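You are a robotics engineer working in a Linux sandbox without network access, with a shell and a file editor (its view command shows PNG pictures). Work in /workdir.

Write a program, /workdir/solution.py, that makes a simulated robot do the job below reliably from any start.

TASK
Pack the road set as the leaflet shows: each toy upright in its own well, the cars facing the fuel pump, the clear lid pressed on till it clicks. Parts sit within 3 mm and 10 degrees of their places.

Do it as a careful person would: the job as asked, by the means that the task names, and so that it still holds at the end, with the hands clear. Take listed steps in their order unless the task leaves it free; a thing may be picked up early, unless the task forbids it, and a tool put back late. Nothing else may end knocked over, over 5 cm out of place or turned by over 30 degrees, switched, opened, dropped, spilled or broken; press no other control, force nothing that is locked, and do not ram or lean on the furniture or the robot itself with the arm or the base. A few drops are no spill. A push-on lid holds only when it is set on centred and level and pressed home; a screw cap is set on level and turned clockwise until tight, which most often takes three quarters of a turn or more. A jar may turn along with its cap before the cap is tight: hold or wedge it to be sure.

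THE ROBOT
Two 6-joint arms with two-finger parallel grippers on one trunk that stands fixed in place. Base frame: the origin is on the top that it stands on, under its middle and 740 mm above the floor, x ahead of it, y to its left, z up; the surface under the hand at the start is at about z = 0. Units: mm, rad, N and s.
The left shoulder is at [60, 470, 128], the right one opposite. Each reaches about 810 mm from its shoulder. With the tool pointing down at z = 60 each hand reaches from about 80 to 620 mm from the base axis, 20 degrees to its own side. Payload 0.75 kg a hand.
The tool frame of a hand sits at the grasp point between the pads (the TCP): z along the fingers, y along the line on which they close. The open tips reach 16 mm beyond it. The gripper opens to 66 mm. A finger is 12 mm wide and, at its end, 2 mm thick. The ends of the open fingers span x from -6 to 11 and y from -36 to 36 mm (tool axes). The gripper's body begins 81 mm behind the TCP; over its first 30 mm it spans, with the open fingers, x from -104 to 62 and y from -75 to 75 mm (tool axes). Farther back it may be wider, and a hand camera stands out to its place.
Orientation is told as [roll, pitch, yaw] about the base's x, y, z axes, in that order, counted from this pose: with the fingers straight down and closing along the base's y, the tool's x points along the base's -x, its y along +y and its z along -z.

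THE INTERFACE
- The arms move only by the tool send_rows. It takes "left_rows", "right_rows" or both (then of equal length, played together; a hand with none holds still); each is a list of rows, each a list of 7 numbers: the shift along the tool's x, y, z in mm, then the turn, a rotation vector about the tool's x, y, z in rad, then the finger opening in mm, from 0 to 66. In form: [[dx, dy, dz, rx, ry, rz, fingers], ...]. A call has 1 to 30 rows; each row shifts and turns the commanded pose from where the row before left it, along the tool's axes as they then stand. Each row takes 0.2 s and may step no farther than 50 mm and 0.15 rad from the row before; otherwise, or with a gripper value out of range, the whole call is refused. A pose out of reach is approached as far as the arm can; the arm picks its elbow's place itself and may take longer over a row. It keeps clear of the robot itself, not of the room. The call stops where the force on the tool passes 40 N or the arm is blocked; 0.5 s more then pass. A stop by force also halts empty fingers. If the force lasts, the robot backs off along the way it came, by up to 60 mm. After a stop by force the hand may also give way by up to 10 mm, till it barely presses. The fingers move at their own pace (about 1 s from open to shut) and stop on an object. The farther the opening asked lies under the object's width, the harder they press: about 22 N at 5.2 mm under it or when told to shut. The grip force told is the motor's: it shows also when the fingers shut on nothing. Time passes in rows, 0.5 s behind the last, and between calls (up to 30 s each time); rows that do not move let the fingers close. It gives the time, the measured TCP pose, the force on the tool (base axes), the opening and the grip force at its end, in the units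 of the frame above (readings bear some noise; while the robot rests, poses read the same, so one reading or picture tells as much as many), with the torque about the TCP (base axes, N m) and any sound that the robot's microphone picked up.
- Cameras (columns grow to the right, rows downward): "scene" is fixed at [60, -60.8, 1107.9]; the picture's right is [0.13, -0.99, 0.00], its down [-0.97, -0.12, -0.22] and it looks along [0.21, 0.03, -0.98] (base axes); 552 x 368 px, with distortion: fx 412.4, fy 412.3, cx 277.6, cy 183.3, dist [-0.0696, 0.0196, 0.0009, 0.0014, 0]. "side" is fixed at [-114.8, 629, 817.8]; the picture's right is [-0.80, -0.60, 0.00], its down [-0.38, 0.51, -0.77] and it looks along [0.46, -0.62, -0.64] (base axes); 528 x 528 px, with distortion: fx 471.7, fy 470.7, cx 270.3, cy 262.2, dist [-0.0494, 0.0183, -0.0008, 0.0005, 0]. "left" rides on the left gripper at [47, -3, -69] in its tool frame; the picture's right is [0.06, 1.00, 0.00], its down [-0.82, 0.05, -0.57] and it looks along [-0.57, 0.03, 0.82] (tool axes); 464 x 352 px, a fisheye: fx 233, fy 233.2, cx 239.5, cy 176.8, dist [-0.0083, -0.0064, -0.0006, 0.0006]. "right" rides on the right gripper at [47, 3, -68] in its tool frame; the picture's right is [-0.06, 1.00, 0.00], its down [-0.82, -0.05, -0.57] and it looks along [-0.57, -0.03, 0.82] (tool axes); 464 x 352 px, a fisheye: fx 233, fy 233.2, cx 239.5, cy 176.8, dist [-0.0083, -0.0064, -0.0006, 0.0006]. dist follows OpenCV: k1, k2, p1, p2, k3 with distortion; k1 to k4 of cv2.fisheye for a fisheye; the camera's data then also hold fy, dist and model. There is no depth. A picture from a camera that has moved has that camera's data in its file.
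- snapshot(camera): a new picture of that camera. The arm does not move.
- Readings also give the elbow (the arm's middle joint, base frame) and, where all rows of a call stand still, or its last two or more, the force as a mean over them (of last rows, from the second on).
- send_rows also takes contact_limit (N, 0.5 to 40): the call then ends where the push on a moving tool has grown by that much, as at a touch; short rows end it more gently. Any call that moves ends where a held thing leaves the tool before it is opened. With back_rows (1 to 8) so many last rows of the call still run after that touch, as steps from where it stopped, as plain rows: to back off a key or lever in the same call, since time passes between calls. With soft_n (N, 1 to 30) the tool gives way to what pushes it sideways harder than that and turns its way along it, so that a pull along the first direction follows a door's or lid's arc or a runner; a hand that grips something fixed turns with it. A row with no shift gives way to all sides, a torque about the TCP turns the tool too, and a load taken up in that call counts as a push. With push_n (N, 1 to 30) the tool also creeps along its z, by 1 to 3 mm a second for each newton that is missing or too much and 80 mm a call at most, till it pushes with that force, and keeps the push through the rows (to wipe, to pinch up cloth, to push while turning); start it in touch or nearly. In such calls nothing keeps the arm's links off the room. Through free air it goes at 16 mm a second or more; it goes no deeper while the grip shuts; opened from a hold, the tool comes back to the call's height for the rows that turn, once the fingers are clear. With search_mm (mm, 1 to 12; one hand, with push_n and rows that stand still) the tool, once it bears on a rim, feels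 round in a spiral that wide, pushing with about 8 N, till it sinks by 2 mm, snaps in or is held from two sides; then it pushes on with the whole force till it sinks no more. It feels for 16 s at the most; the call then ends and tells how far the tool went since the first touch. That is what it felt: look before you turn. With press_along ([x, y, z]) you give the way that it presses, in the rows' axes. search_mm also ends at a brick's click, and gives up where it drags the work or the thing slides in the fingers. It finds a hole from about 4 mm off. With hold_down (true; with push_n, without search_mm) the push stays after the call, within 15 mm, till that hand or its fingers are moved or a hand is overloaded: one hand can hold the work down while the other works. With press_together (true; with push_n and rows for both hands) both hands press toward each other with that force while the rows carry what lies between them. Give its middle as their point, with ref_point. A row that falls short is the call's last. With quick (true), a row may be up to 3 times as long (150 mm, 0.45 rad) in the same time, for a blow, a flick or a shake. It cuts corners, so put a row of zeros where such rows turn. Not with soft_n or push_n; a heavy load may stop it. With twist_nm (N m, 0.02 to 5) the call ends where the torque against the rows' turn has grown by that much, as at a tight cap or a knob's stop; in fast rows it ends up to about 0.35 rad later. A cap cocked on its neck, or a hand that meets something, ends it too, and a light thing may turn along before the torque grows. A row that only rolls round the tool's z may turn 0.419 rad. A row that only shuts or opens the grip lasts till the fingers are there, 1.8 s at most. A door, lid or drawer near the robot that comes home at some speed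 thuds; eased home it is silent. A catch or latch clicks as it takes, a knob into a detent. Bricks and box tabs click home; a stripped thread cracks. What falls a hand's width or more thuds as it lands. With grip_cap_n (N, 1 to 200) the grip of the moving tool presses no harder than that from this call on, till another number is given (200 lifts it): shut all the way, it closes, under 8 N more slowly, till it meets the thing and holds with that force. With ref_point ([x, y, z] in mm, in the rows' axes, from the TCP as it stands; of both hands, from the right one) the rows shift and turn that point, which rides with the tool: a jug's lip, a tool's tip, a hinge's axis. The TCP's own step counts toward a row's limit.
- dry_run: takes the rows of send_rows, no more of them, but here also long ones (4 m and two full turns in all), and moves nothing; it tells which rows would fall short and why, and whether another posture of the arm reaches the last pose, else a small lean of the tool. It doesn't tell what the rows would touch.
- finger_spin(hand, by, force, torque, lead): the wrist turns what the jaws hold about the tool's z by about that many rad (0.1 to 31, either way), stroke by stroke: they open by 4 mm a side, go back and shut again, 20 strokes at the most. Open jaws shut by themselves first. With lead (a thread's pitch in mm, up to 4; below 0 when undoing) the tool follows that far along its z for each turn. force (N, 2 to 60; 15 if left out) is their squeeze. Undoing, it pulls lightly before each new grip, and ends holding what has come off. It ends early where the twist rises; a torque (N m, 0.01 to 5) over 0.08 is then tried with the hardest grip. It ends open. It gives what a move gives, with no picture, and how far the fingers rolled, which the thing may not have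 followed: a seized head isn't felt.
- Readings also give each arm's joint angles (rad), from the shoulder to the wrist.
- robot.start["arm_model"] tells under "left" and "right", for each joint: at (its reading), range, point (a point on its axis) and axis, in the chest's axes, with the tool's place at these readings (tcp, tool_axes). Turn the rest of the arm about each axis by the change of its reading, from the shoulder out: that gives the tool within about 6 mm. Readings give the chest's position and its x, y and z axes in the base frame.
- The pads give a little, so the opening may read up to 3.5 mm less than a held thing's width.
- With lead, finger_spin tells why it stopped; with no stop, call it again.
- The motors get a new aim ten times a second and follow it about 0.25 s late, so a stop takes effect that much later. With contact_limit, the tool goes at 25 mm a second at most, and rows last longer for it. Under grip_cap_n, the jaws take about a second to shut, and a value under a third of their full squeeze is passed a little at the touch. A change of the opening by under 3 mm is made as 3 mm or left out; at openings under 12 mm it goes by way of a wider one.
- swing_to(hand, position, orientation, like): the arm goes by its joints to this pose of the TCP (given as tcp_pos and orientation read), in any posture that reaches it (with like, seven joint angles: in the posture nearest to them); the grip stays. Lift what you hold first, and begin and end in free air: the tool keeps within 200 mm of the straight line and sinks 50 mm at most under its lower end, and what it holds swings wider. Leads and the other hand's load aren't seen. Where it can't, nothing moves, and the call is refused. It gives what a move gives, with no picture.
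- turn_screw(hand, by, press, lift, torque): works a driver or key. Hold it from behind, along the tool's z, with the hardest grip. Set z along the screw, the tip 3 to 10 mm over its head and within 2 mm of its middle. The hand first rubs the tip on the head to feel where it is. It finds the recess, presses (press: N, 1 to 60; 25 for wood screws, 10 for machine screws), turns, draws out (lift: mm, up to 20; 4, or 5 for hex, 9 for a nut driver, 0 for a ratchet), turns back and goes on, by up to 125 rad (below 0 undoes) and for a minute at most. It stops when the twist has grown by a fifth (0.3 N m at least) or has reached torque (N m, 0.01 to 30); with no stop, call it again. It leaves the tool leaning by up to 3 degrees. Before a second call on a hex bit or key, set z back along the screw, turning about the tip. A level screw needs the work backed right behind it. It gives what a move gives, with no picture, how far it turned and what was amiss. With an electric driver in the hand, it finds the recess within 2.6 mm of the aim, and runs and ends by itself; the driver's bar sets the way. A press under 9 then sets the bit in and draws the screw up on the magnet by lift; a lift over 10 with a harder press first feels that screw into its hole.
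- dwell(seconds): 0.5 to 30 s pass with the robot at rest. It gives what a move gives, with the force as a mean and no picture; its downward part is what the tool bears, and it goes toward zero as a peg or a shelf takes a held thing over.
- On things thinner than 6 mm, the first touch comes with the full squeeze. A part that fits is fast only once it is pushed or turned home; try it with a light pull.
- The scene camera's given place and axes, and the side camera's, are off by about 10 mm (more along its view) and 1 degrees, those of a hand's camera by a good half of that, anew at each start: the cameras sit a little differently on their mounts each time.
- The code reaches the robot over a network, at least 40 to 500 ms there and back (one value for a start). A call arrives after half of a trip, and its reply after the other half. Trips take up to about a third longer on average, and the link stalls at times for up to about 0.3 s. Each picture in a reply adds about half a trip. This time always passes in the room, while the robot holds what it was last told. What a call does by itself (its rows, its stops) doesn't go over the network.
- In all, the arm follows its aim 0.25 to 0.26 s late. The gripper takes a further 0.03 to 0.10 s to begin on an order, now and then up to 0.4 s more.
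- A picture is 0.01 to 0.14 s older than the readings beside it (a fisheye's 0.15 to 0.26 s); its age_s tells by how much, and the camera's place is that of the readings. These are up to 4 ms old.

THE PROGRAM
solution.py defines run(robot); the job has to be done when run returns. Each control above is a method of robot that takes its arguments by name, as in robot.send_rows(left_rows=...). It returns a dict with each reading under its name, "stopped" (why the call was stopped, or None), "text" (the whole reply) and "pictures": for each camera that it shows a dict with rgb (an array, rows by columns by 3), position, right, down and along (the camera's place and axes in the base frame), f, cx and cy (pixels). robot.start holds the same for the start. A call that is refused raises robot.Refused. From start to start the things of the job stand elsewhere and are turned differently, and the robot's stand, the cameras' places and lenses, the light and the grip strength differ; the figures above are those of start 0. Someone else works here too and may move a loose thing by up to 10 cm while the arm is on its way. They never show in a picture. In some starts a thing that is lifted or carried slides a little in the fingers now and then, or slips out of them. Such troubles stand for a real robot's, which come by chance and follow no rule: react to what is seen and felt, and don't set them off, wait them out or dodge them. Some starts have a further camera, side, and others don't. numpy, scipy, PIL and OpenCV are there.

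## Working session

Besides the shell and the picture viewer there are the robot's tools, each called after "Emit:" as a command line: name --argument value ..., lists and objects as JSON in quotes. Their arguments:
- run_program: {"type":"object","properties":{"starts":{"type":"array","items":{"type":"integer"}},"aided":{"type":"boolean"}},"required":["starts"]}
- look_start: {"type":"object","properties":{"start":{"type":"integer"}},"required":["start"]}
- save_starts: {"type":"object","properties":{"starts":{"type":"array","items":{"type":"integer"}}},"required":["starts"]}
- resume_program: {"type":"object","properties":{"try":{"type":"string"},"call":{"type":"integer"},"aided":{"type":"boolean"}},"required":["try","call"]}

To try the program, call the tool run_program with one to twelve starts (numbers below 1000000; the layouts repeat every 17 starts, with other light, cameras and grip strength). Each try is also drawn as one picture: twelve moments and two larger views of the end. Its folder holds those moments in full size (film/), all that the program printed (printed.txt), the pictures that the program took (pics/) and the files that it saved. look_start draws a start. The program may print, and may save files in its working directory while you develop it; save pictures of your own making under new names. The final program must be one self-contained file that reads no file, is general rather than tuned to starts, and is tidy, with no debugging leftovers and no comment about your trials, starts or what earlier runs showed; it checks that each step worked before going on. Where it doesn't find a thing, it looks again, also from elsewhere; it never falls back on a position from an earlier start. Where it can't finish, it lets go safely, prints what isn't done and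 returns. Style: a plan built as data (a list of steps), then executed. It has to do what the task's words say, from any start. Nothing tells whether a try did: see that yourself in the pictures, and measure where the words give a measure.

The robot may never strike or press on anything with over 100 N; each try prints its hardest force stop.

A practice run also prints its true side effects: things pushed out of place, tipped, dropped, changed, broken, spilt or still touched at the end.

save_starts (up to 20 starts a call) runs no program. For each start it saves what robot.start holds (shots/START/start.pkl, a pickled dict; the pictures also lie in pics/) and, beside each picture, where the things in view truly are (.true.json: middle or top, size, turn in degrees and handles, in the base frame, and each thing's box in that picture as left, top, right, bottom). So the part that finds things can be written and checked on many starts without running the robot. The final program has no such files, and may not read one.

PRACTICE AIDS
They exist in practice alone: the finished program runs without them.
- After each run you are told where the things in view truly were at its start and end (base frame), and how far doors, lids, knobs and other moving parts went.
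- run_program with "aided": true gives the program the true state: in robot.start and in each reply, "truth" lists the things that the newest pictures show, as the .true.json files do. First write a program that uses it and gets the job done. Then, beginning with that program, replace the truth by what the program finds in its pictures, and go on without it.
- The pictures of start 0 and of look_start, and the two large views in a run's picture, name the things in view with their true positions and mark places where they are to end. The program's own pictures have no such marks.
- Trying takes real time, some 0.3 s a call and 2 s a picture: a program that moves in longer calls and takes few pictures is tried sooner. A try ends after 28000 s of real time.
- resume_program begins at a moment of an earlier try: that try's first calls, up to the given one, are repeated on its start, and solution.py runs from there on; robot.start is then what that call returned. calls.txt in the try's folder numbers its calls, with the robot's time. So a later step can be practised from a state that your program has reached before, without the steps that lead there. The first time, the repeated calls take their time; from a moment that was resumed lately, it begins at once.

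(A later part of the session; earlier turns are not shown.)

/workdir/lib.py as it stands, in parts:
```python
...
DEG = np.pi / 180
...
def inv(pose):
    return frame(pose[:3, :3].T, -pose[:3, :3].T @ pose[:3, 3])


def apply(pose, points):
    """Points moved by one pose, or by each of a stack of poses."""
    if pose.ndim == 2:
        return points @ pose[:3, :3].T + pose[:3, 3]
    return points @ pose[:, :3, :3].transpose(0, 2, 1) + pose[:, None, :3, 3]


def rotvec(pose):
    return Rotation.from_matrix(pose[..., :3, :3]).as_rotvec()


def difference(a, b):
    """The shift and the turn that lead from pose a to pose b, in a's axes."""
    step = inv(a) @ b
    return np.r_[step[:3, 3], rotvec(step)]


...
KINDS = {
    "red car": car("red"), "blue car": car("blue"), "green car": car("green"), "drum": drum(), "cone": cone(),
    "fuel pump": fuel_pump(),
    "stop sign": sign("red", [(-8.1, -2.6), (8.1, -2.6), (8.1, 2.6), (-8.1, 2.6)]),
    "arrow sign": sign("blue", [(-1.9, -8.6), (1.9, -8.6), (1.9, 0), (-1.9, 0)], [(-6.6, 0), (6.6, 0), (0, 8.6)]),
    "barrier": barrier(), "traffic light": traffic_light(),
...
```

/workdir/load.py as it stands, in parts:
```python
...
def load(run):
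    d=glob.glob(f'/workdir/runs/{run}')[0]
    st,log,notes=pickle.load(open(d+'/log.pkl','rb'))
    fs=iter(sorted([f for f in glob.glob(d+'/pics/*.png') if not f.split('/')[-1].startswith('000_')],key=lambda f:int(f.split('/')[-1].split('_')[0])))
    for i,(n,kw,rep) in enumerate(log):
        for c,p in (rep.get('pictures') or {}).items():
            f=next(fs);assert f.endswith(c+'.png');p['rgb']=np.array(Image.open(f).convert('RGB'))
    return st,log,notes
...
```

Emit:
run_program --starts '[2,5,20]'

```text
start 2: the program ran to its end; ended at 202 s after 129 calls; force stops 0; side effects: rd cone1 is still touched; picture: runs/008_start2/film.png
truly, at the start (base frame, mm): road set base middle [354.0, 20.0, 20.0], turned -90.0 degrees; traffic cone middle [485.0, 36.0, 31.0], turned -22.0 degrees; traffic cone middle [481.0, -321.0, 31.0], turned -172.0 degrees; traffic cone middle [377.0, -325.0, 31.0], turned 8.0 degrees; traffic cone middle [348.0, -428.0, 31.0], turned 79.0 degrees; stop sign middle [378.0, -200.0, 37.0], turned -120.0 degrees; arrow sign middle [490.0, -372.0, 37.0], turned -16.0 degrees; road barrier middle [484.0, -102.0, 28.0], turned -120.0 degrees; toy drum middle [493.0, -263.0, 28.0], turned -1.0 degrees; road barrier middle [350.0, -375.0, 28.0], turned -3.0 degrees; toy drum middle [425.0, -383.0, 28.0], turned 99.0 degrees; traffic light middle [343.0, -281.0, 39.0], turned -180.0 degrees; little red car middle [207.0, -332.0, 24.0], turned 4.0 degrees; little blue car middle [216.0, -96.0, 24.0], turned -170.0 degrees; little green car middle [110.0, 54.0, 15.0], turned 90.0 degrees; fuel pump middle [226.0, -222.0, 37.0], turned 87.0 degrees
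truly, at the end (base frame, mm): road set base middle [353.0, 20.0, 20.0], turned -91.0 degrees; traffic cone middle [282.0, -100.0, 47.0], turned -1.0 degrees; traffic cone middle [481.0, -321.0, 31.0], turned -172.0 degrees; traffic cone middle [377.0, -325.0, 31.0], turned 8.0 degrees; traffic cone middle [348.0, -428.0, 31.0], turned 79.0 degrees; stop sign middle [378.0, -200.0, 37.0], turned -120.0 degrees; arrow sign middle [490.0, -372.0, 37.0], turned -16.0 degrees; road barrier middle [484.0, -102.0, 28.0], turned -120.0 degrees; toy drum middle [493.0, -263.0, 28.0], turned -1.0 degrees; road barrier middle [350.0, -375.0, 28.0], turned -3.0 degrees; toy drum middle [425.0, -383.0, 28.0], turned 99.0 degrees; traffic light middle [343.0, -281.0, 39.0], turned -180.0 degrees; little red car middle [207.0, -332.0, 24.0], turned 4.0 degrees; little blue car middle [216.0, -96.0, 24.0], turned -170.0 degrees; little green car middle [110.0, 54.0, 15.0], turned 90.0 degrees; fuel pump middle [226.0, -222.0, 37.0], turned 87.0 degrees
the cone would not go into its well
in insert
    raise Trouble(f"the {toy.name} would not go into its well")
<run_path>.Trouble: the cone would not go into its well

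During handling of the above exception, another exception occurred:

Traceback (most recent call last):
  File "solution.py", line 1745, in run
    experiment(robot)
    ~~~~~~~~~~^^^^^^^
  File "solution.py", line 1766, in experiment
    p.set_down(arm, frame(Z * heading(arm.pose @ arm.grip), free_spots(p.world, toy)[-1]))
    ~~~~~~~~~~^^^^^^^^^^^^^^^^^^^^^^^^^^^^^^^^^^^^^^^^^^^^^^^^^^^^^^^^^^^^^^^^^^^^^^^^^^^^
  File "solution.py", line 1641, in set_down
    arm.move(shift(Z * 16) @ tool, shift(Z * 6) @ tool, tool, speed=10, rest=1)
    ~~~~~~~~^^^^^^^^^^^^^^^^^^^^^^^^^^^^^^^^^^^^^^^^^^^^^^^^^^^^^^^^^^^^^^^^^^^
  File "solution.py", line 917, in move
    raise Trouble("a move is out of the arm's reach")
<run_path>.Trouble: a move is out of the arm's reach

start 5: the program ran to its end; ended at 457 s after 245 calls; force stops 0; side effects: rd barrier1 is still touched; picture: runs/008_start5/film.png
truly, at the start (base frame, mm): road set base middle [354.0, 20.0, 20.0], turned -90.0 degrees; traffic cone middle [486.0, -67.0, 31.0], turned 19.0 degrees; traffic cone middle [454.0, -248.0, 31.0], turned -93.0 degrees; traffic cone middle [454.0, -316.0, 31.0], turned -84.0 degrees; traffic cone middle [467.0, -422.0, 31.0], turned 69.0 degrees; stop sign middle [347.0, -159.0, 37.0], turned 43.0 degrees; arrow sign middle [359.0, -347.0, 37.0], turned -81.0 degrees; road barrier middle [482.0, 25.0, 28.0], turned -91.0 degrees; toy drum middle [379.0, -294.0, 28.0], turned -118.0 degrees; road barrier middle [462.0, -364.0, 28.0], turned 173.0 degrees; toy drum middle [390.0, -414.0, 28.0], turned 49.0 degrees; traffic light middle [335.0, -391.0, 39.0], turned 128.0 degrees; little red car middle [106.0, -215.0, 15.0], turned 90.0 degrees; little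 blue car middle [189.0, -422.0, 24.0], turned -122.0 degrees; little green car middle [91.0, 62.0, 15.0], turned 129.0 degrees; fuel pump middle [185.0, -270.0, 37.0], turned -31.0 degrees
truly, at the end (base frame, mm): road set base middle [354.0, 20.0, 20.0], turned -90.0 degrees; traffic cone middle [407.0, 130.0, 35.0], turned 89.0 degrees; traffic cone middle [409.0, -45.0, 35.0], turned -90.0 degrees; traffic cone middle [409.0, -89.0, 35.0], turned 90.0 degrees; traffic cone middle [408.0, 87.0, 35.0], turned 90.0 degrees; stop sign middle [408.0, 42.0, 41.0], turned -89.0 degrees; arrow sign middle [279.0, -206.0, 37.0], turned 107.0 degrees; road barrier middle [238.0, -255.0, 54.0], turned -87.0 degrees; toy drum middle [379.0, -294.0, 28.0], turned -118.0 degrees; road barrier middle [462.0, -364.0, 28.0], turned 173.0 degrees; toy drum middle [390.0, -414.0, 28.0], turned 49.0 degrees; traffic light middle [335.0, -391.0, 39.0], turned 128.0 degrees; little red car middle [106.0, -215.0, 15.0], turned 90.0 degrees; little blue car middle [189.0, -422.0, 24.0], turned -122.0 degrees; little green car middle [91.0, 62.0, 15.0], turned 129.0 degrees; fuel pump middle [185.0, -270.0, 37.0], turned -31.0 degrees
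a move is out of the arm's reach
the barrier would not go into its well
insert
    raise Trouble(f"the {toy.name} would not go into its well")
<run_path>.Trouble: the barrier would not go into its well

During handling of the above exception, another exception occurred:

Traceback (most recent call last):
  File "solution.py", line 1745, in run
    experiment(robot)
    ~~~~~~~~~~^^^^^^^
  File "solution.py", line 1766, in experiment
    p.set_down(arm, frame(Z * heading(arm.pose @ arm.grip), free_spots(p.world, toy)[-1]))
    ~~~~~~~~~~^^^^^^^^^^^^^^^^^^^^^^^^^^^^^^^^^^^^^^^^^^^^^^^^^^^^^^^^^^^^^^^^^^^^^^^^^^^^
  File "solution.py", line 1641, in set_down
    arm.move(shift(Z * 16) @ tool, shift(Z * 6) @ tool, tool, speed=10, rest=1)
    ~~~~~~~~^^^^^^^^^^^^^^^^^^^^^^^^^^^^^^^^^^^^^^^^^^^^^^^^^^^^^^^^^^^^^^^^^^^
  File "solution.py", line 917, in move
    raise Trouble("a move is out of the arm's reach")
<run_path>.Trouble: a move is out of the arm's reach

start 20: the program ran to its end; ended at 605 s after 456 calls; force stops 1, the hardest at 59 N; side effects: rd drum1 is still touched; rd board is still touched; picture: runs/008_start20/film.png
truly, at the start (base frame, mm): road set base middle [354.0, 20.0, 20.0], turned -90.0 degrees; traffic cone middle [473.0, -164.0, 31.0], turned -140.0 degrees; traffic cone middle [454.0, -248.0, 31.0], turned -93.0 degrees; traffic cone middle [420.0, -425.0, 31.0], turned 152.0 degrees; traffic cone middle [387.0, -358.0, 31.0], turned 16.0 degrees; stop sign middle [394.0, -166.0, 37.0], turned -57.0 degrees; arrow sign middle [413.0, -286.0, 37.0], turned -12.0 degrees; road barrier middle [459.0, -209.0, 28.0], turned -179.0 degrees; toy drum middle [532.0, -248.0, 13.0], turned -90.0 degrees; road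 barrier middle [304.0, -295.0, 28.0], turned -84.0 degrees; toy drum middle [494.0, -454.0, 13.0], turned 0.0 degrees; traffic light middle [496.0, -325.0, 39.0], turned 129.0 degrees; little red car middle [209.0, -113.0, 24.0], turned -37.0 degrees; little blue car middle [122.0, -44.0, 15.0], turned -154.0 degrees; little green car middle [205.0, -34.0, 24.0], turned 159.0 degrees; fuel pump middle [127.0, -186.0, 11.0], turned 13.0 degrees
truly, at the end (base frame, mm): road set base middle [354.0, 20.0, 20.0], turned -90.0 degrees; traffic cone middle [473.0, -164.0, 31.0], turned -140.0 degrees; traffic cone middle [409.0, -46.0, 35.0], turned -90.0 degrees; traffic cone middle [392.0, -90.0, 35.0], turned 179.0 degrees; traffic cone middle [327.0, -382.0, 31.0], turned 15.0 degrees; stop sign middle [408.0, 42.0, 41.0], turned -92.0 degrees; arrow sign middle [407.0, -2.0, 41.0], turned 87.0 degrees; road barrier middle [354.0, -79.0, 32.0], turned -89.0 degrees; toy drum middle [277.0, -263.0, 88.0], turned -138.0 degrees; road barrier middle [355.0, 118.0, 32.0], turned 90.0 degrees; toy drum middle [355.0, 68.0, 35.0], turned -137.0 degrees; traffic light middle [353.0, 20.0, 43.0], turned -90.0 degrees; little red car middle [209.0, -113.0, 24.0], turned -37.0 degrees; little blue car middle [122.0, -44.0, 15.0], turned -154.0 degrees; little green car middle [205.0, -34.0, 24.0], turned 159.0 degrees; fuel pump middle [127.0, -186.0, 11.0], turned 13.0 degrees
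the cone would not go into its well
the fingers missed the cone
the drum does not show in the fingers
]))
    ~~~~~~~~~~^^^^^^^^^^^^^^^^^^^^^^^^^^^^^^^^^^^^^^^^^^^^^^^^^^^^^^^^^^^^^^^^^^^^^^^^^^^^
  File "solution.py", line 1641, in set_down
    arm.move(shift(Z * 16) @ tool, shift(Z * 6) @ tool, tool, speed=10, rest=1)
    ~~~~~~~~^^^^^^^^^^^^^^^^^^^^^^^^^^^^^^^^^^^^^^^^^^^^^^^^^^^^^^^^^^^^^^^^^^^
  File "solution.py", line 918, in move
    self.run(path, speed, rest)
    ~~~~~~~~^^^^^^^^^^^^^^^^^^^
  File "solution.py", line 898, in run
    self.send(rows + [[0.0] * 6 + [float(self.opening)]] * rest)
    ~~~~~~~~~^^^^^^^^^^^^^^^^^^^^^^^^^^^^^^^^^^^^^^^^^^^^^^^^^^^
  File "solution.py", line 884, in send
    raise Stopped(f"the {self.name} arm was stopped: {self.reply['stopped']}")
<run_path>.Stopped: the right arm was stopped: stopped in row 4 (right hand): the force on the tool passed its limit at 59 N (the readings are from after the stop); the commanded pose is now the measured one
```

```bash
cd /workdir && cat > rl.py <<'E'
from lib import *
import pickle,sys,glob
np.set_printoptions(suppress=True,linewidth=250,precision=1,formatter={'float':lambda x:f'{x:.1f}'})
def d6(v): return '['+' '.join(f'{x:.1f}' for x in v[:3])+' | '+' '.join(f'{x/DEG:.1f}' for x in v[3:])+']'
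def show(run,lo=0,hi=10**9,tags=None):
    st,log,notes=pickle.load(open(glob.glob(f'runs/{run}')[0]+'/log.pkl','rb'))
    for i,tag,d in notes:
        if not lo<=i<=hi or (tags and tag not in tags): continue
        if tag=='plan': print(f"\n{i} PLAN {d['name']} {d['arm']} c{d['cost']:.1f} well={d['well']} w{d['width']:.0f} ro{-np.arcsin(d['tool'][2,0])/DEG:.0f} at{d['tool'][:3,3]}",end='')
        elif tag=='track': print(f"\n {i} track {d['name']} m{d['merit']:.2f} {d6(difference(d['was'],d['pose']))}",end='')
        elif tag=='at': print(f" at{d6(d['miss'])}",end='')
        elif tag=='grip': print(f" grip {d['width']}",end='')
        elif tag=='held':
            T=d['tool'];a,b=inv(T)@d['was'],inv(T)@d['pose'];k=KINDS[d['name']]
            print(f"\n {i} held m{d['merit']:.2f} {d6(np.r_[apply(b,k.centre)-apply(a,k.centre),rotvec(b@inv(a))])}",end='')
        elif tag=='base': print(f" base n{d['count']} {d['share']:.2f} {d6(difference(d['was'],d['pose']))}",end='')
        elif tag=='seat': print(f" OFF{d6(d['off'])}",end='')
        elif tag=='down': print(f"\n   down F{d['force']} lag{d['lag']}",end='')
        elif tag=='cal': print(f"\n{i} cal misfit {d['misfit']:.1f}",end='')
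        elif tag=='survey': print(f"\n{i} survey",d['missing'],round(d['merit'],2),end='')
        else: print(f"\n{i} {tag}",{k:(v.round(2) if isinstance(v,np.ndarray) else round(float(v),2) if isinstance(v,float) else v) for k,v in d.items() if k!='world'},end='')
    print()
if __name__=='__main__': show(sys.argv[1],*map(int,sys.argv[2:4]),*([sys.argv[4].split(',')] if len(sys.argv)>4 else []))
E
python3 rl.py 008_start2; python3 rl.py 008_start5 0 190
```

```text
7 locate {'count': 666, 'share': 1.0}
36 locate {'count': 666, 'share': 1.0}
36 cal misfit 0.9
65 survey [] 0.54
65 PLAN cone left c4.1 well=True w15 ro-15 at[402.8 130.2 50.2]
 68 track cone m0.74 [0.8 -0.4 -0.2 | -0.3 -0.1 0.1] at[-0.9 0.8 -0.8 | 0.1 -0.2 0.3] grip 12.5
 74 held m0.76 [-0.9 0.2 0.5 | 0.0 -1.7 -0.5] base n195 1.00 [0.2 -0.2 0.0 | -0.0 0.0 -0.0] OFF[3.1 -0.2 36.4 | 0.2 -1.8 0.3]
 76 held m0.75 [-0.2 0.0 0.9 | 0.1 0.9 0.6] base n139 1.00 [0.1 -0.0 0.4 | -0.0 0.0 -0.0] OFF[-0.5 -0.6 15.1 | -0.3 0.9 -0.8]
 78 held m0.78 [-0.3 0.0 0.6 | -0.1 0.1 0.3] base n136 1.00 [0.1 -0.1 0.5 | -0.0 0.0 0.0] OFF[-0.1 -0.2 13.3 | 0.1 1.0 -0.1]
   down F[0.9, -0.1, 5.2] lag[-0.6 -0.1 1.9]
 81 held m0.73 [0.1 0.0 -0.4 | -0.3 0.2 -0.3] base n126 1.00 [0.1 -0.0 0.2 | -0.0 0.0 0.0] OFF[-2.0 0.9 10.2 | 0.6 1.8 0.1]
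 83 held m0.78 [-0.0 0.0 0.2 | 0.3 -0.3 -0.0] base n165 1.00 [-0.2 0.1 0.4 | -0.0 0.0 0.1] OFF[0.0 0.2 30.8 | 0.2 1.1 0.5]
 85 held m0.76 [0.1 0.0 -0.3 | 0.2 -0.5 -1.1] base n134 1.00 [-0.1 0.0 0.2 | -0.0 0.0 -0.1] OFF[-2.1 -0.4 15.4 | 0.3 -0.6 1.3]
 87 held m0.69 [0.2 0.0 -0.4 | -0.4 0.1 -0.1] base n155 0.99 [0.2 -0.0 0.5 | -0.0 -0.0 -0.0] OFF[1.9 -1.7 13.5 | -0.0 -1.6 -0.1]
 89 held m0.79 [-0.1 -0.1 0.1 | 0.2 -0.3 0.5] base n140 1.00 [-0.2 0.0 0.5 | -0.0 0.0 0.0] OFF[-0.7 0.2 13.8 | 0.0 -1.2 -0.8]
   down F[-2.6, 0.1, 3.7] lag[-0.2 1.6 2.6]
 92 held m0.80 [-0.1 0.1 0.4 | -0.0 0.2 -0.5] base n131 1.00 [-0.1 0.0 0.3 | -0.1 0.0 -0.1] OFF[0.6 1.2 9.7 | 0.7 -1.1 0.9]
 94 held m0.76 [-0.0 -0.0 0.2 | 0.1 0.3 0.5] base n170 1.00 [0.1 -0.0 0.2 | -0.0 0.1 0.1] OFF[0.4 1.7 29.4 | 0.6 -0.8 0.5]
 96 held m0.77 [-0.2 0.0 0.4 | -0.1 0.1 0.4] base n157 1.00 [0.2 -0.0 0.2 | -0.0 0.0 -0.0] OFF[1.2 0.7 15.4 | 0.0 0.5 -0.9]
 98 held m0.75 [0.1 -0.0 -0.3 | -0.3 0.0 0.4] base n138 0.99 [0.3 0.2 0.4 | 0.0 -0.0 -0.1] OFF[1.4 -2.5 12.2 | -0.5 0.3 -0.6]
 100 held m0.79 [-0.1 -0.0 0.3 | 0.2 0.1 0.3] base n133 1.00 [-0.5 -0.1 0.6 | -0.0 -0.0 0.1] OFF[0.4 0.6 11.9 | 0.1 0.6 -0.7]
   down F[-1.1, 0.9, 3.1] lag[-2.1 0.8 -0.3]
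 103 held m0.73 [0.1 0.0 -0.3 | 0.0 -0.2 -1.7] base n125 1.00 [-0.0 -0.3 0.3 | -0.1 0.1 -0.0] OFF[-1.8 1.2 9.9 | 0.6 0.9 1.9]
 105 held m0.77 [0.0 0.0 -0.1 | 0.1 -0.2 -0.3] base n159 0.99 [-0.2 0.5 0.2 | -0.0 0.0 0.1] OFF[-1.9 2.2 33.0 | 1.0 0.8 2.2]
 107 held m0.79 [0.2 -0.0 -0.7 | -0.2 -0.3 0.5] base n135 1.00 [0.2 -0.2 0.4 | -0.0 0.0 -0.0] OFF[-0.9 -0.6 15.3 | 0.1 -0.5 -0.1]
 109 held m0.73 [0.1 -0.1 -0.2 | 0.1 0.3 0.7] base n135 1.00 [-0.1 -0.3 0.2 | -0.0 0.0 -0.2] OFF[-0.6 -1.3 14.5 | -0.3 -0.3 -0.7]
 111 held m0.76 [-0.2 -0.0 0.4 | 0.2 -0.1 0.3] base n139 1.00 [0.4 0.2 0.2 | -0.0 0.0 0.1] OFF[0.6 -0.0 13.4 | 0.1 -0.7 -0.3]
   down F[-2.2, -0.4, 4.5] lag[-0.8 0.8 2.1]
 114 held m0.79 [-0.0 0.1 0.1 | 0.1 -0.1 -0.9] base n132 1.00 [-0.3 -0.1 0.4 | -0.1 0.0 -0.0] OFF[0.5 1.1 9.9 | 0.7 -0.7 0.5]
 116 held m0.77 [0.1 -0.0 -0.0 | 0.0 0.1 -0.3] base n158 1.00 [-0.1 0.3 0.3 | -0.0 0.0 0.0] OFF[-0.6 0.2 30.1 | 0.4 -0.5 1.1]
 118 held m0.79 [-0.0 0.0 0.1 | 0.3 0.1 -0.5] base n164 1.00 [0.2 -0.2 0.3 | 0.0 -0.0 0.0] OFF[3.1 2.0 14.4 | 0.1 0.1 -0.2]
 120 held m0.79 [-0.1 -0.0 0.2 | -0.6 0.1 2.0] base n143 1.00 [-0.1 0.1 0.4 | -0.0 0.0 -0.1] OFF[0.2 -0.4 14.2 | -0.4 1.0 -1.9]
 122 held m0.71 [0.2 0.0 -0.4 | 0.1 -0.2 -0.8] base n134 1.00 [0.1 0.1 0.3 | -0.0 0.0 0.0] OFF[-0.6 -0.6 14.7 | 0.3 1.1 0.8]
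   down F[-0.7, 1.2, 5.3] lag[-1.8 -0.9 2.3]
 125 held m0.75 [-0.0 -0.0 -0.1 | 0.4 -0.3 -0.5] base n127 1.00 [-0.3 -0.1 0.4 | -0.0 0.0 -0.1] OFF[-1.1 1.7 10.6 | 0.2 0.8 0.7]
126 trouble {'text': 'the cone would not go into its well'}
 129 held m0.76 [0.2 -0.0 -0.4 | -0.5 0.6 -0.2]

7 locate {'count': 641, 'share': 0.96}
36 locate {'count': 639, 'share': 0.96}
36 cal misfit 0.7
65 survey [] 0.52
65 PLAN cone left c6.4 well=True w15 ro-38 at[400.8 125.8 46.6]
 67 track cone m0.83 [0.4 1.1 -0.2 | -0.1 -0.5 2.9] at[-4.0 0.4 2.3 | -0.1 -0.3 -0.0] grip 14.0
 74 held m0.62 [-0.4 0.5 1.8 | 0.3 0.0 -0.9] base n89 0.98 [0.2 0.7 -0.1 | -0.0 -0.0 0.2] OFF[-0.5 0.6 36.9 | 0.4 0.0 0.9]
 76 held m0.54 [-0.3 0.0 0.7 | 0.4 -0.4 -0.3] base n62 0.87 [0.1 -0.3 -0.1 | 0.0 -0.0 -0.0] OFF[0.5 -0.0 13.7 | -0.2 -0.5 0.4]
   down F[0.8, -1.1, 2.9] lag[-0.7 -0.5 1.7]
 79 held m0.58 [0.1 -0.0 0.2 | 1.1 0.9 -1.2] base n78 0.95 [-0.3 -0.1 -0.1 | 0.1 -0.0 -0.0] OFF[-0.5 0.6 8.8 | -0.6 0.6 1.2]
82 released {'name': 'cone', 'attempt': 0}
 83 track cone m0.62 [0.6 0.5 -0.1 | 0.3 -0.1 1.1]
83 PLAN cone right c5.6 well=True w15 ro-30 at[411.7 71.7 48.0]
 87 track cone m0.77 [-0.1 0.1 -0.0 | 0.1 0.4 0.2] at[-0.9 -0.2 -0.1 | -0.1 0.1 0.0] grip 13.0
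 94 held m0.60 [0.8 0.1 0.8 | 5.7 -0.7 -0.7] base n203 0.99 [0.3 -0.7 -0.5 | -0.0 0.0 -0.0] OFF[-2.1 -3.1 38.9 | -4.5 -0.8 3.7]
 96 held m0.69 [-0.6 0.0 1.5 | 0.9 0.7 -0.9] base n183 0.95 [-0.3 -0.2 -0.3 | -0.0 -0.0 -0.0] OFF[1.3 0.6 11.6 | -0.6 0.6 1.2]
 98 held m0.67 [-0.4 0.2 0.6 | 0.1 0.2 -0.3] base n184 0.97 [0.1 0.1 -0.2 | -0.0 -0.0 0.0] OFF[1.0 0.2 10.5 | -1.2 0.9 0.3]
 100 held m0.64 [0.1 -0.3 -0.4 | -0.5 -0.0 0.9] base n175 0.97 [-0.1 0.0 -0.2 | -0.0 0.0 0.0] OFF[-0.8 -1.4 10.7 | -1.7 1.5 -0.9]
   down F[-1.5, -2.6, 0.3] lag[-1.8 -1.7 -3.9]
 103 held m0.56 [0.1 0.6 0.3 | -1.2 1.0 -0.6] base n180 0.95 [0.0 0.1 -0.5 | -0.0 0.0 0.0] OFF[0.0 0.4 6.1 | 0.4 1.8 0.1]
106 released {'name': 'cone', 'attempt': 0}
 107 track cone m0.64 [-0.9 0.2 -0.0 | 0.0 -0.0 4.4]
107 PLAN cone right c3.7 well=True w15 ro-0 at[409.8 -53.8 51.6]
 109 track cone m0.76 [-0.5 0.1 -0.1 | 0.2 0.1 0.5] at[-1.4 -0.4 0.1 | 0.0 -0.1 -0.3] grip 12.8
 115 held m0.68 [-0.3 0.2 1.0 | 0.8 1.0 -0.7] base n192 1.00 [0.2 -0.0 -0.5 | -0.0 -0.0 -0.1] OFF[-1.5 -3.0 37.4 | -0.7 0.8 0.9]
 117 held m0.62 [0.2 -0.1 0.2 | 0.6 1.2 0.8] base n144 1.00 [-0.1 0.1 -0.3 | -0.1 0.0 -0.0] OFF[0.0 -0.4 15.4 | -0.7 1.4 -0.5]
 119 held m0.63 [-0.4 0.1 1.4 | -0.8 0.3 0.1] base n136 0.99 [-0.4 0.2 -0.3 | -0.0 0.0 -0.0] OFF[0.4 0.1 11.8 | 0.2 1.7 -0.4]
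 121 held m0.65 [0.0 0.1 -0.0 | -0.6 -0.2 -0.2] base n140 1.00 [0.2 -0.1 -0.5 | -0.0 0.1 0.1] OFF[0.1 -0.7 11.0 | 0.5 1.6 0.1]
   down F[0.3, -1.3, 3.0] lag[-2.9 -0.0 -0.1]
 124 held m0.76 [-0.7 -0.2 0.6 | 0.1 -3.9 1.1] base n135 0.99 [-0.0 -0.1 -0.5 | -0.0 0.0 0.0] OFF[1.4 1.0 8.9 | 0.8 -2.0 -0.8]
127 released {'name': 'cone', 'attempt': 0}
 128 track cone m0.70 [0.8 0.9 -0.1 | 0.1 -0.3 -0.0]
128 PLAN cone right c3.8 well=True w15 ro-0 at[411.2 -97.2 51.6]
 131 track cone m0.71 [0.7 0.1 -0.2 | -0.3 -0.2 -0.8] at[-0.0 0.2 0.7 | -0.0 -0.2 -0.1] grip 13.0
 138 held m0.60 [0.0 -0.1 0.2 | -0.0 1.0 0.2] base n92 1.00 [0.0 -0.1 -0.5 | -0.0 0.0 -0.0] OFF[0.9 -1.1 37.3 | -0.5 0.6 -0.2]
 140 held m0.66 [-0.1 0.1 0.3 | -0.0 0.5 -0.4] base n80 0.99 [-0.1 0.5 -0.2 | 0.0 0.0 -0.0] OFF[-0.3 0.1 14.0 | -0.3 0.6 0.2]
   down F[1.0, -0.4, 0.7] lag[-0.2 -0.5 -1.5]
 142 held m0.66 [-0.9 0.1 1.1 | -0.2 -4.0 0.0] base n72 1.00 [-0.1 -0.3 -0.5 | 0.0 0.0 -0.0] OFF[1.5 2.0 6.1 | 2.0 -2.8 0.2]
145 released {'name': 'cone', 'attempt': 0}
 146 track cone m0.68 [0.8 1.4 -0.1 | 0.0 -0.2 -0.1]
146 PLAN stop sign right c4.7 well=True w7 ro-22 at[410.7 29.5 64.2]
 148 track stop sign m0.61 [0.3 0.2 -0.0 | 0.2 0.0 -1.1] at[0.5 -0.1 0.3 | -0.1 -0.2 0.1] grip 4.8
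 154 held m0.44 [-0.0 0.1 0.6 | -0.1 0.4 0.9] base n195 1.00 [0.5 -0.1 -0.4 | -0.1 0.0 0.0] OFF[-1.1 -1.3 37.1 | -0.4 0.3 -0.7]
 156 held m0.36 [-0.5 0.1 0.5 | -0.2 -0.3 -0.3] base n185 1.00 [0.1 0.1 -0.4 | -0.1 -0.0 -0.0] OFF[0.2 -0.5 13.9 | 0.2 -0.3 -0.1]
   down F[0.5, 0.8, 1.7] lag[-1.2 0.6 -1.4]
 159 held m0.42 [-0.2 0.0 0.8 | 0.2 -0.1 -0.2] base n175 1.00 [-0.1 0.0 -0.3 | -0.0 0.0 0.0] OFF[0.2 0.9 5.9 | 0.5 -0.6 0.2]
162 released {'name': 'stop sign', 'attempt': 0}
 163 track stop sign m0.66 [1.1 0.6 -0.0 | -0.0 0.0 0.0]
163 PLAN arrow sign right c4.1 well=True w7 ro-15 at[410.2 -13.3 65.2]
 166 track arrow sign m0.54 [0.1 -0.4 0.0 | 0.2 0.1 1.0] at[0.9 0.9 1.5 | 0.1 0.1 0.4] grip 4.8
 173 held m0.36 [0.8 7.4 12.3 | -16.5 21.0 -13.9] base n169 0.99 [0.1 0.2 -0.5 | -0.0 -0.0 -0.1] OFF[-14.7 14.2 26.4 | 19.5 20.8 9.3]
173 trouble {'text': "a move is out of the arm's reach"}
 176 held m0.33 [-8.2 -3.7 -7.5 | 5.5 -36.6 15.4]
179 PLAN barrier left c4.7 well=True w8 ro-22 at[357.9 122.7 53.2]
 182 track barrier m0.95 [1.0 0.8 -0.1 | 0.7 0.2 0.2] at[-1.9 -0.2 0.7 | 0.3 -0.4 -0.3] grip 7.0
 188 held m0.35 [-1.4 -0.3 0.4 | 0.3 -0.4 0.6] base n116 0.97 [-0.3 0.8 0.1 | -0.1 -0.0 -0.0] OFF[1.8 -0.8 37.9 | -0.9 -0.3 -0.1]
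 190 held m0.45 [-0.1 -0.4 1.2 | -0.7 -1.5 2.3] base n102 0.92 [-0.1 -0.5 0.1 | -0.0 -0.0 -0.1] OFF[0.4 0.7 13.6 | 0.1 -1.6 -2.6]
```

```bash
cd /workdir && ls && wc -l src/*.py && cat build.sh
```

```text
an1.py
an10.py
an2.py
an3.py
an4.py
an5.py
an6.py
an7.py
an8.py
an9.py
b1.py
b10.py
b11.py
b12.py
b2.py
b3.py
b4.py
b5.py
b6.py
b7.py
b8.py
b9.py
build.sh
c1.py
c10.py
c11.py
c2.py
c3.py
c4.py
c5.py
c6.py
c7.py
c8.py
c9.py
cal5.pkl
cal6.pkl
cam0.py
close.pkl
col.pkl
cross.pkl
des.py
des2.py
dev.py
dims.pkl
e1.py
e2.py
e3.py
e4.py
e5.py
e6.py
fing.pkl
kin0.py
lib.py
load.py
mont.py
pics
plot.py
pm.py
poses0.pkl
rl.py
runs
shots
solution.py
src
start0
sv.py
t1.py
t2.py
tab.py
tray0.py
v
world18.pkl
world20.pkl
world21.pkl
world23.pkl
world25.pkl
world26.pkl
world31.pkl
world32.pkl
xlib.py
  110 src/10_geometry.py
  201 src/20_pictures.py
   47 src/22_colours.py
  168 src/25_shapes.py
  120 src/30_base.py
  100 src/35_toys.py
  198 src/40_arm.py
   50 src/45_calibration.py
  128 src/50_world.py
  178 src/55_search.py
  131 src/60_planner.py
  266 src/70_packer.py
 1697 total
#!/bin/bash
# usage: build.sh out.py [extra files]; concatenates src/*.py
out=$1; shift; cat /workdir/src/[0-9]*.py "$@" > $out
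```

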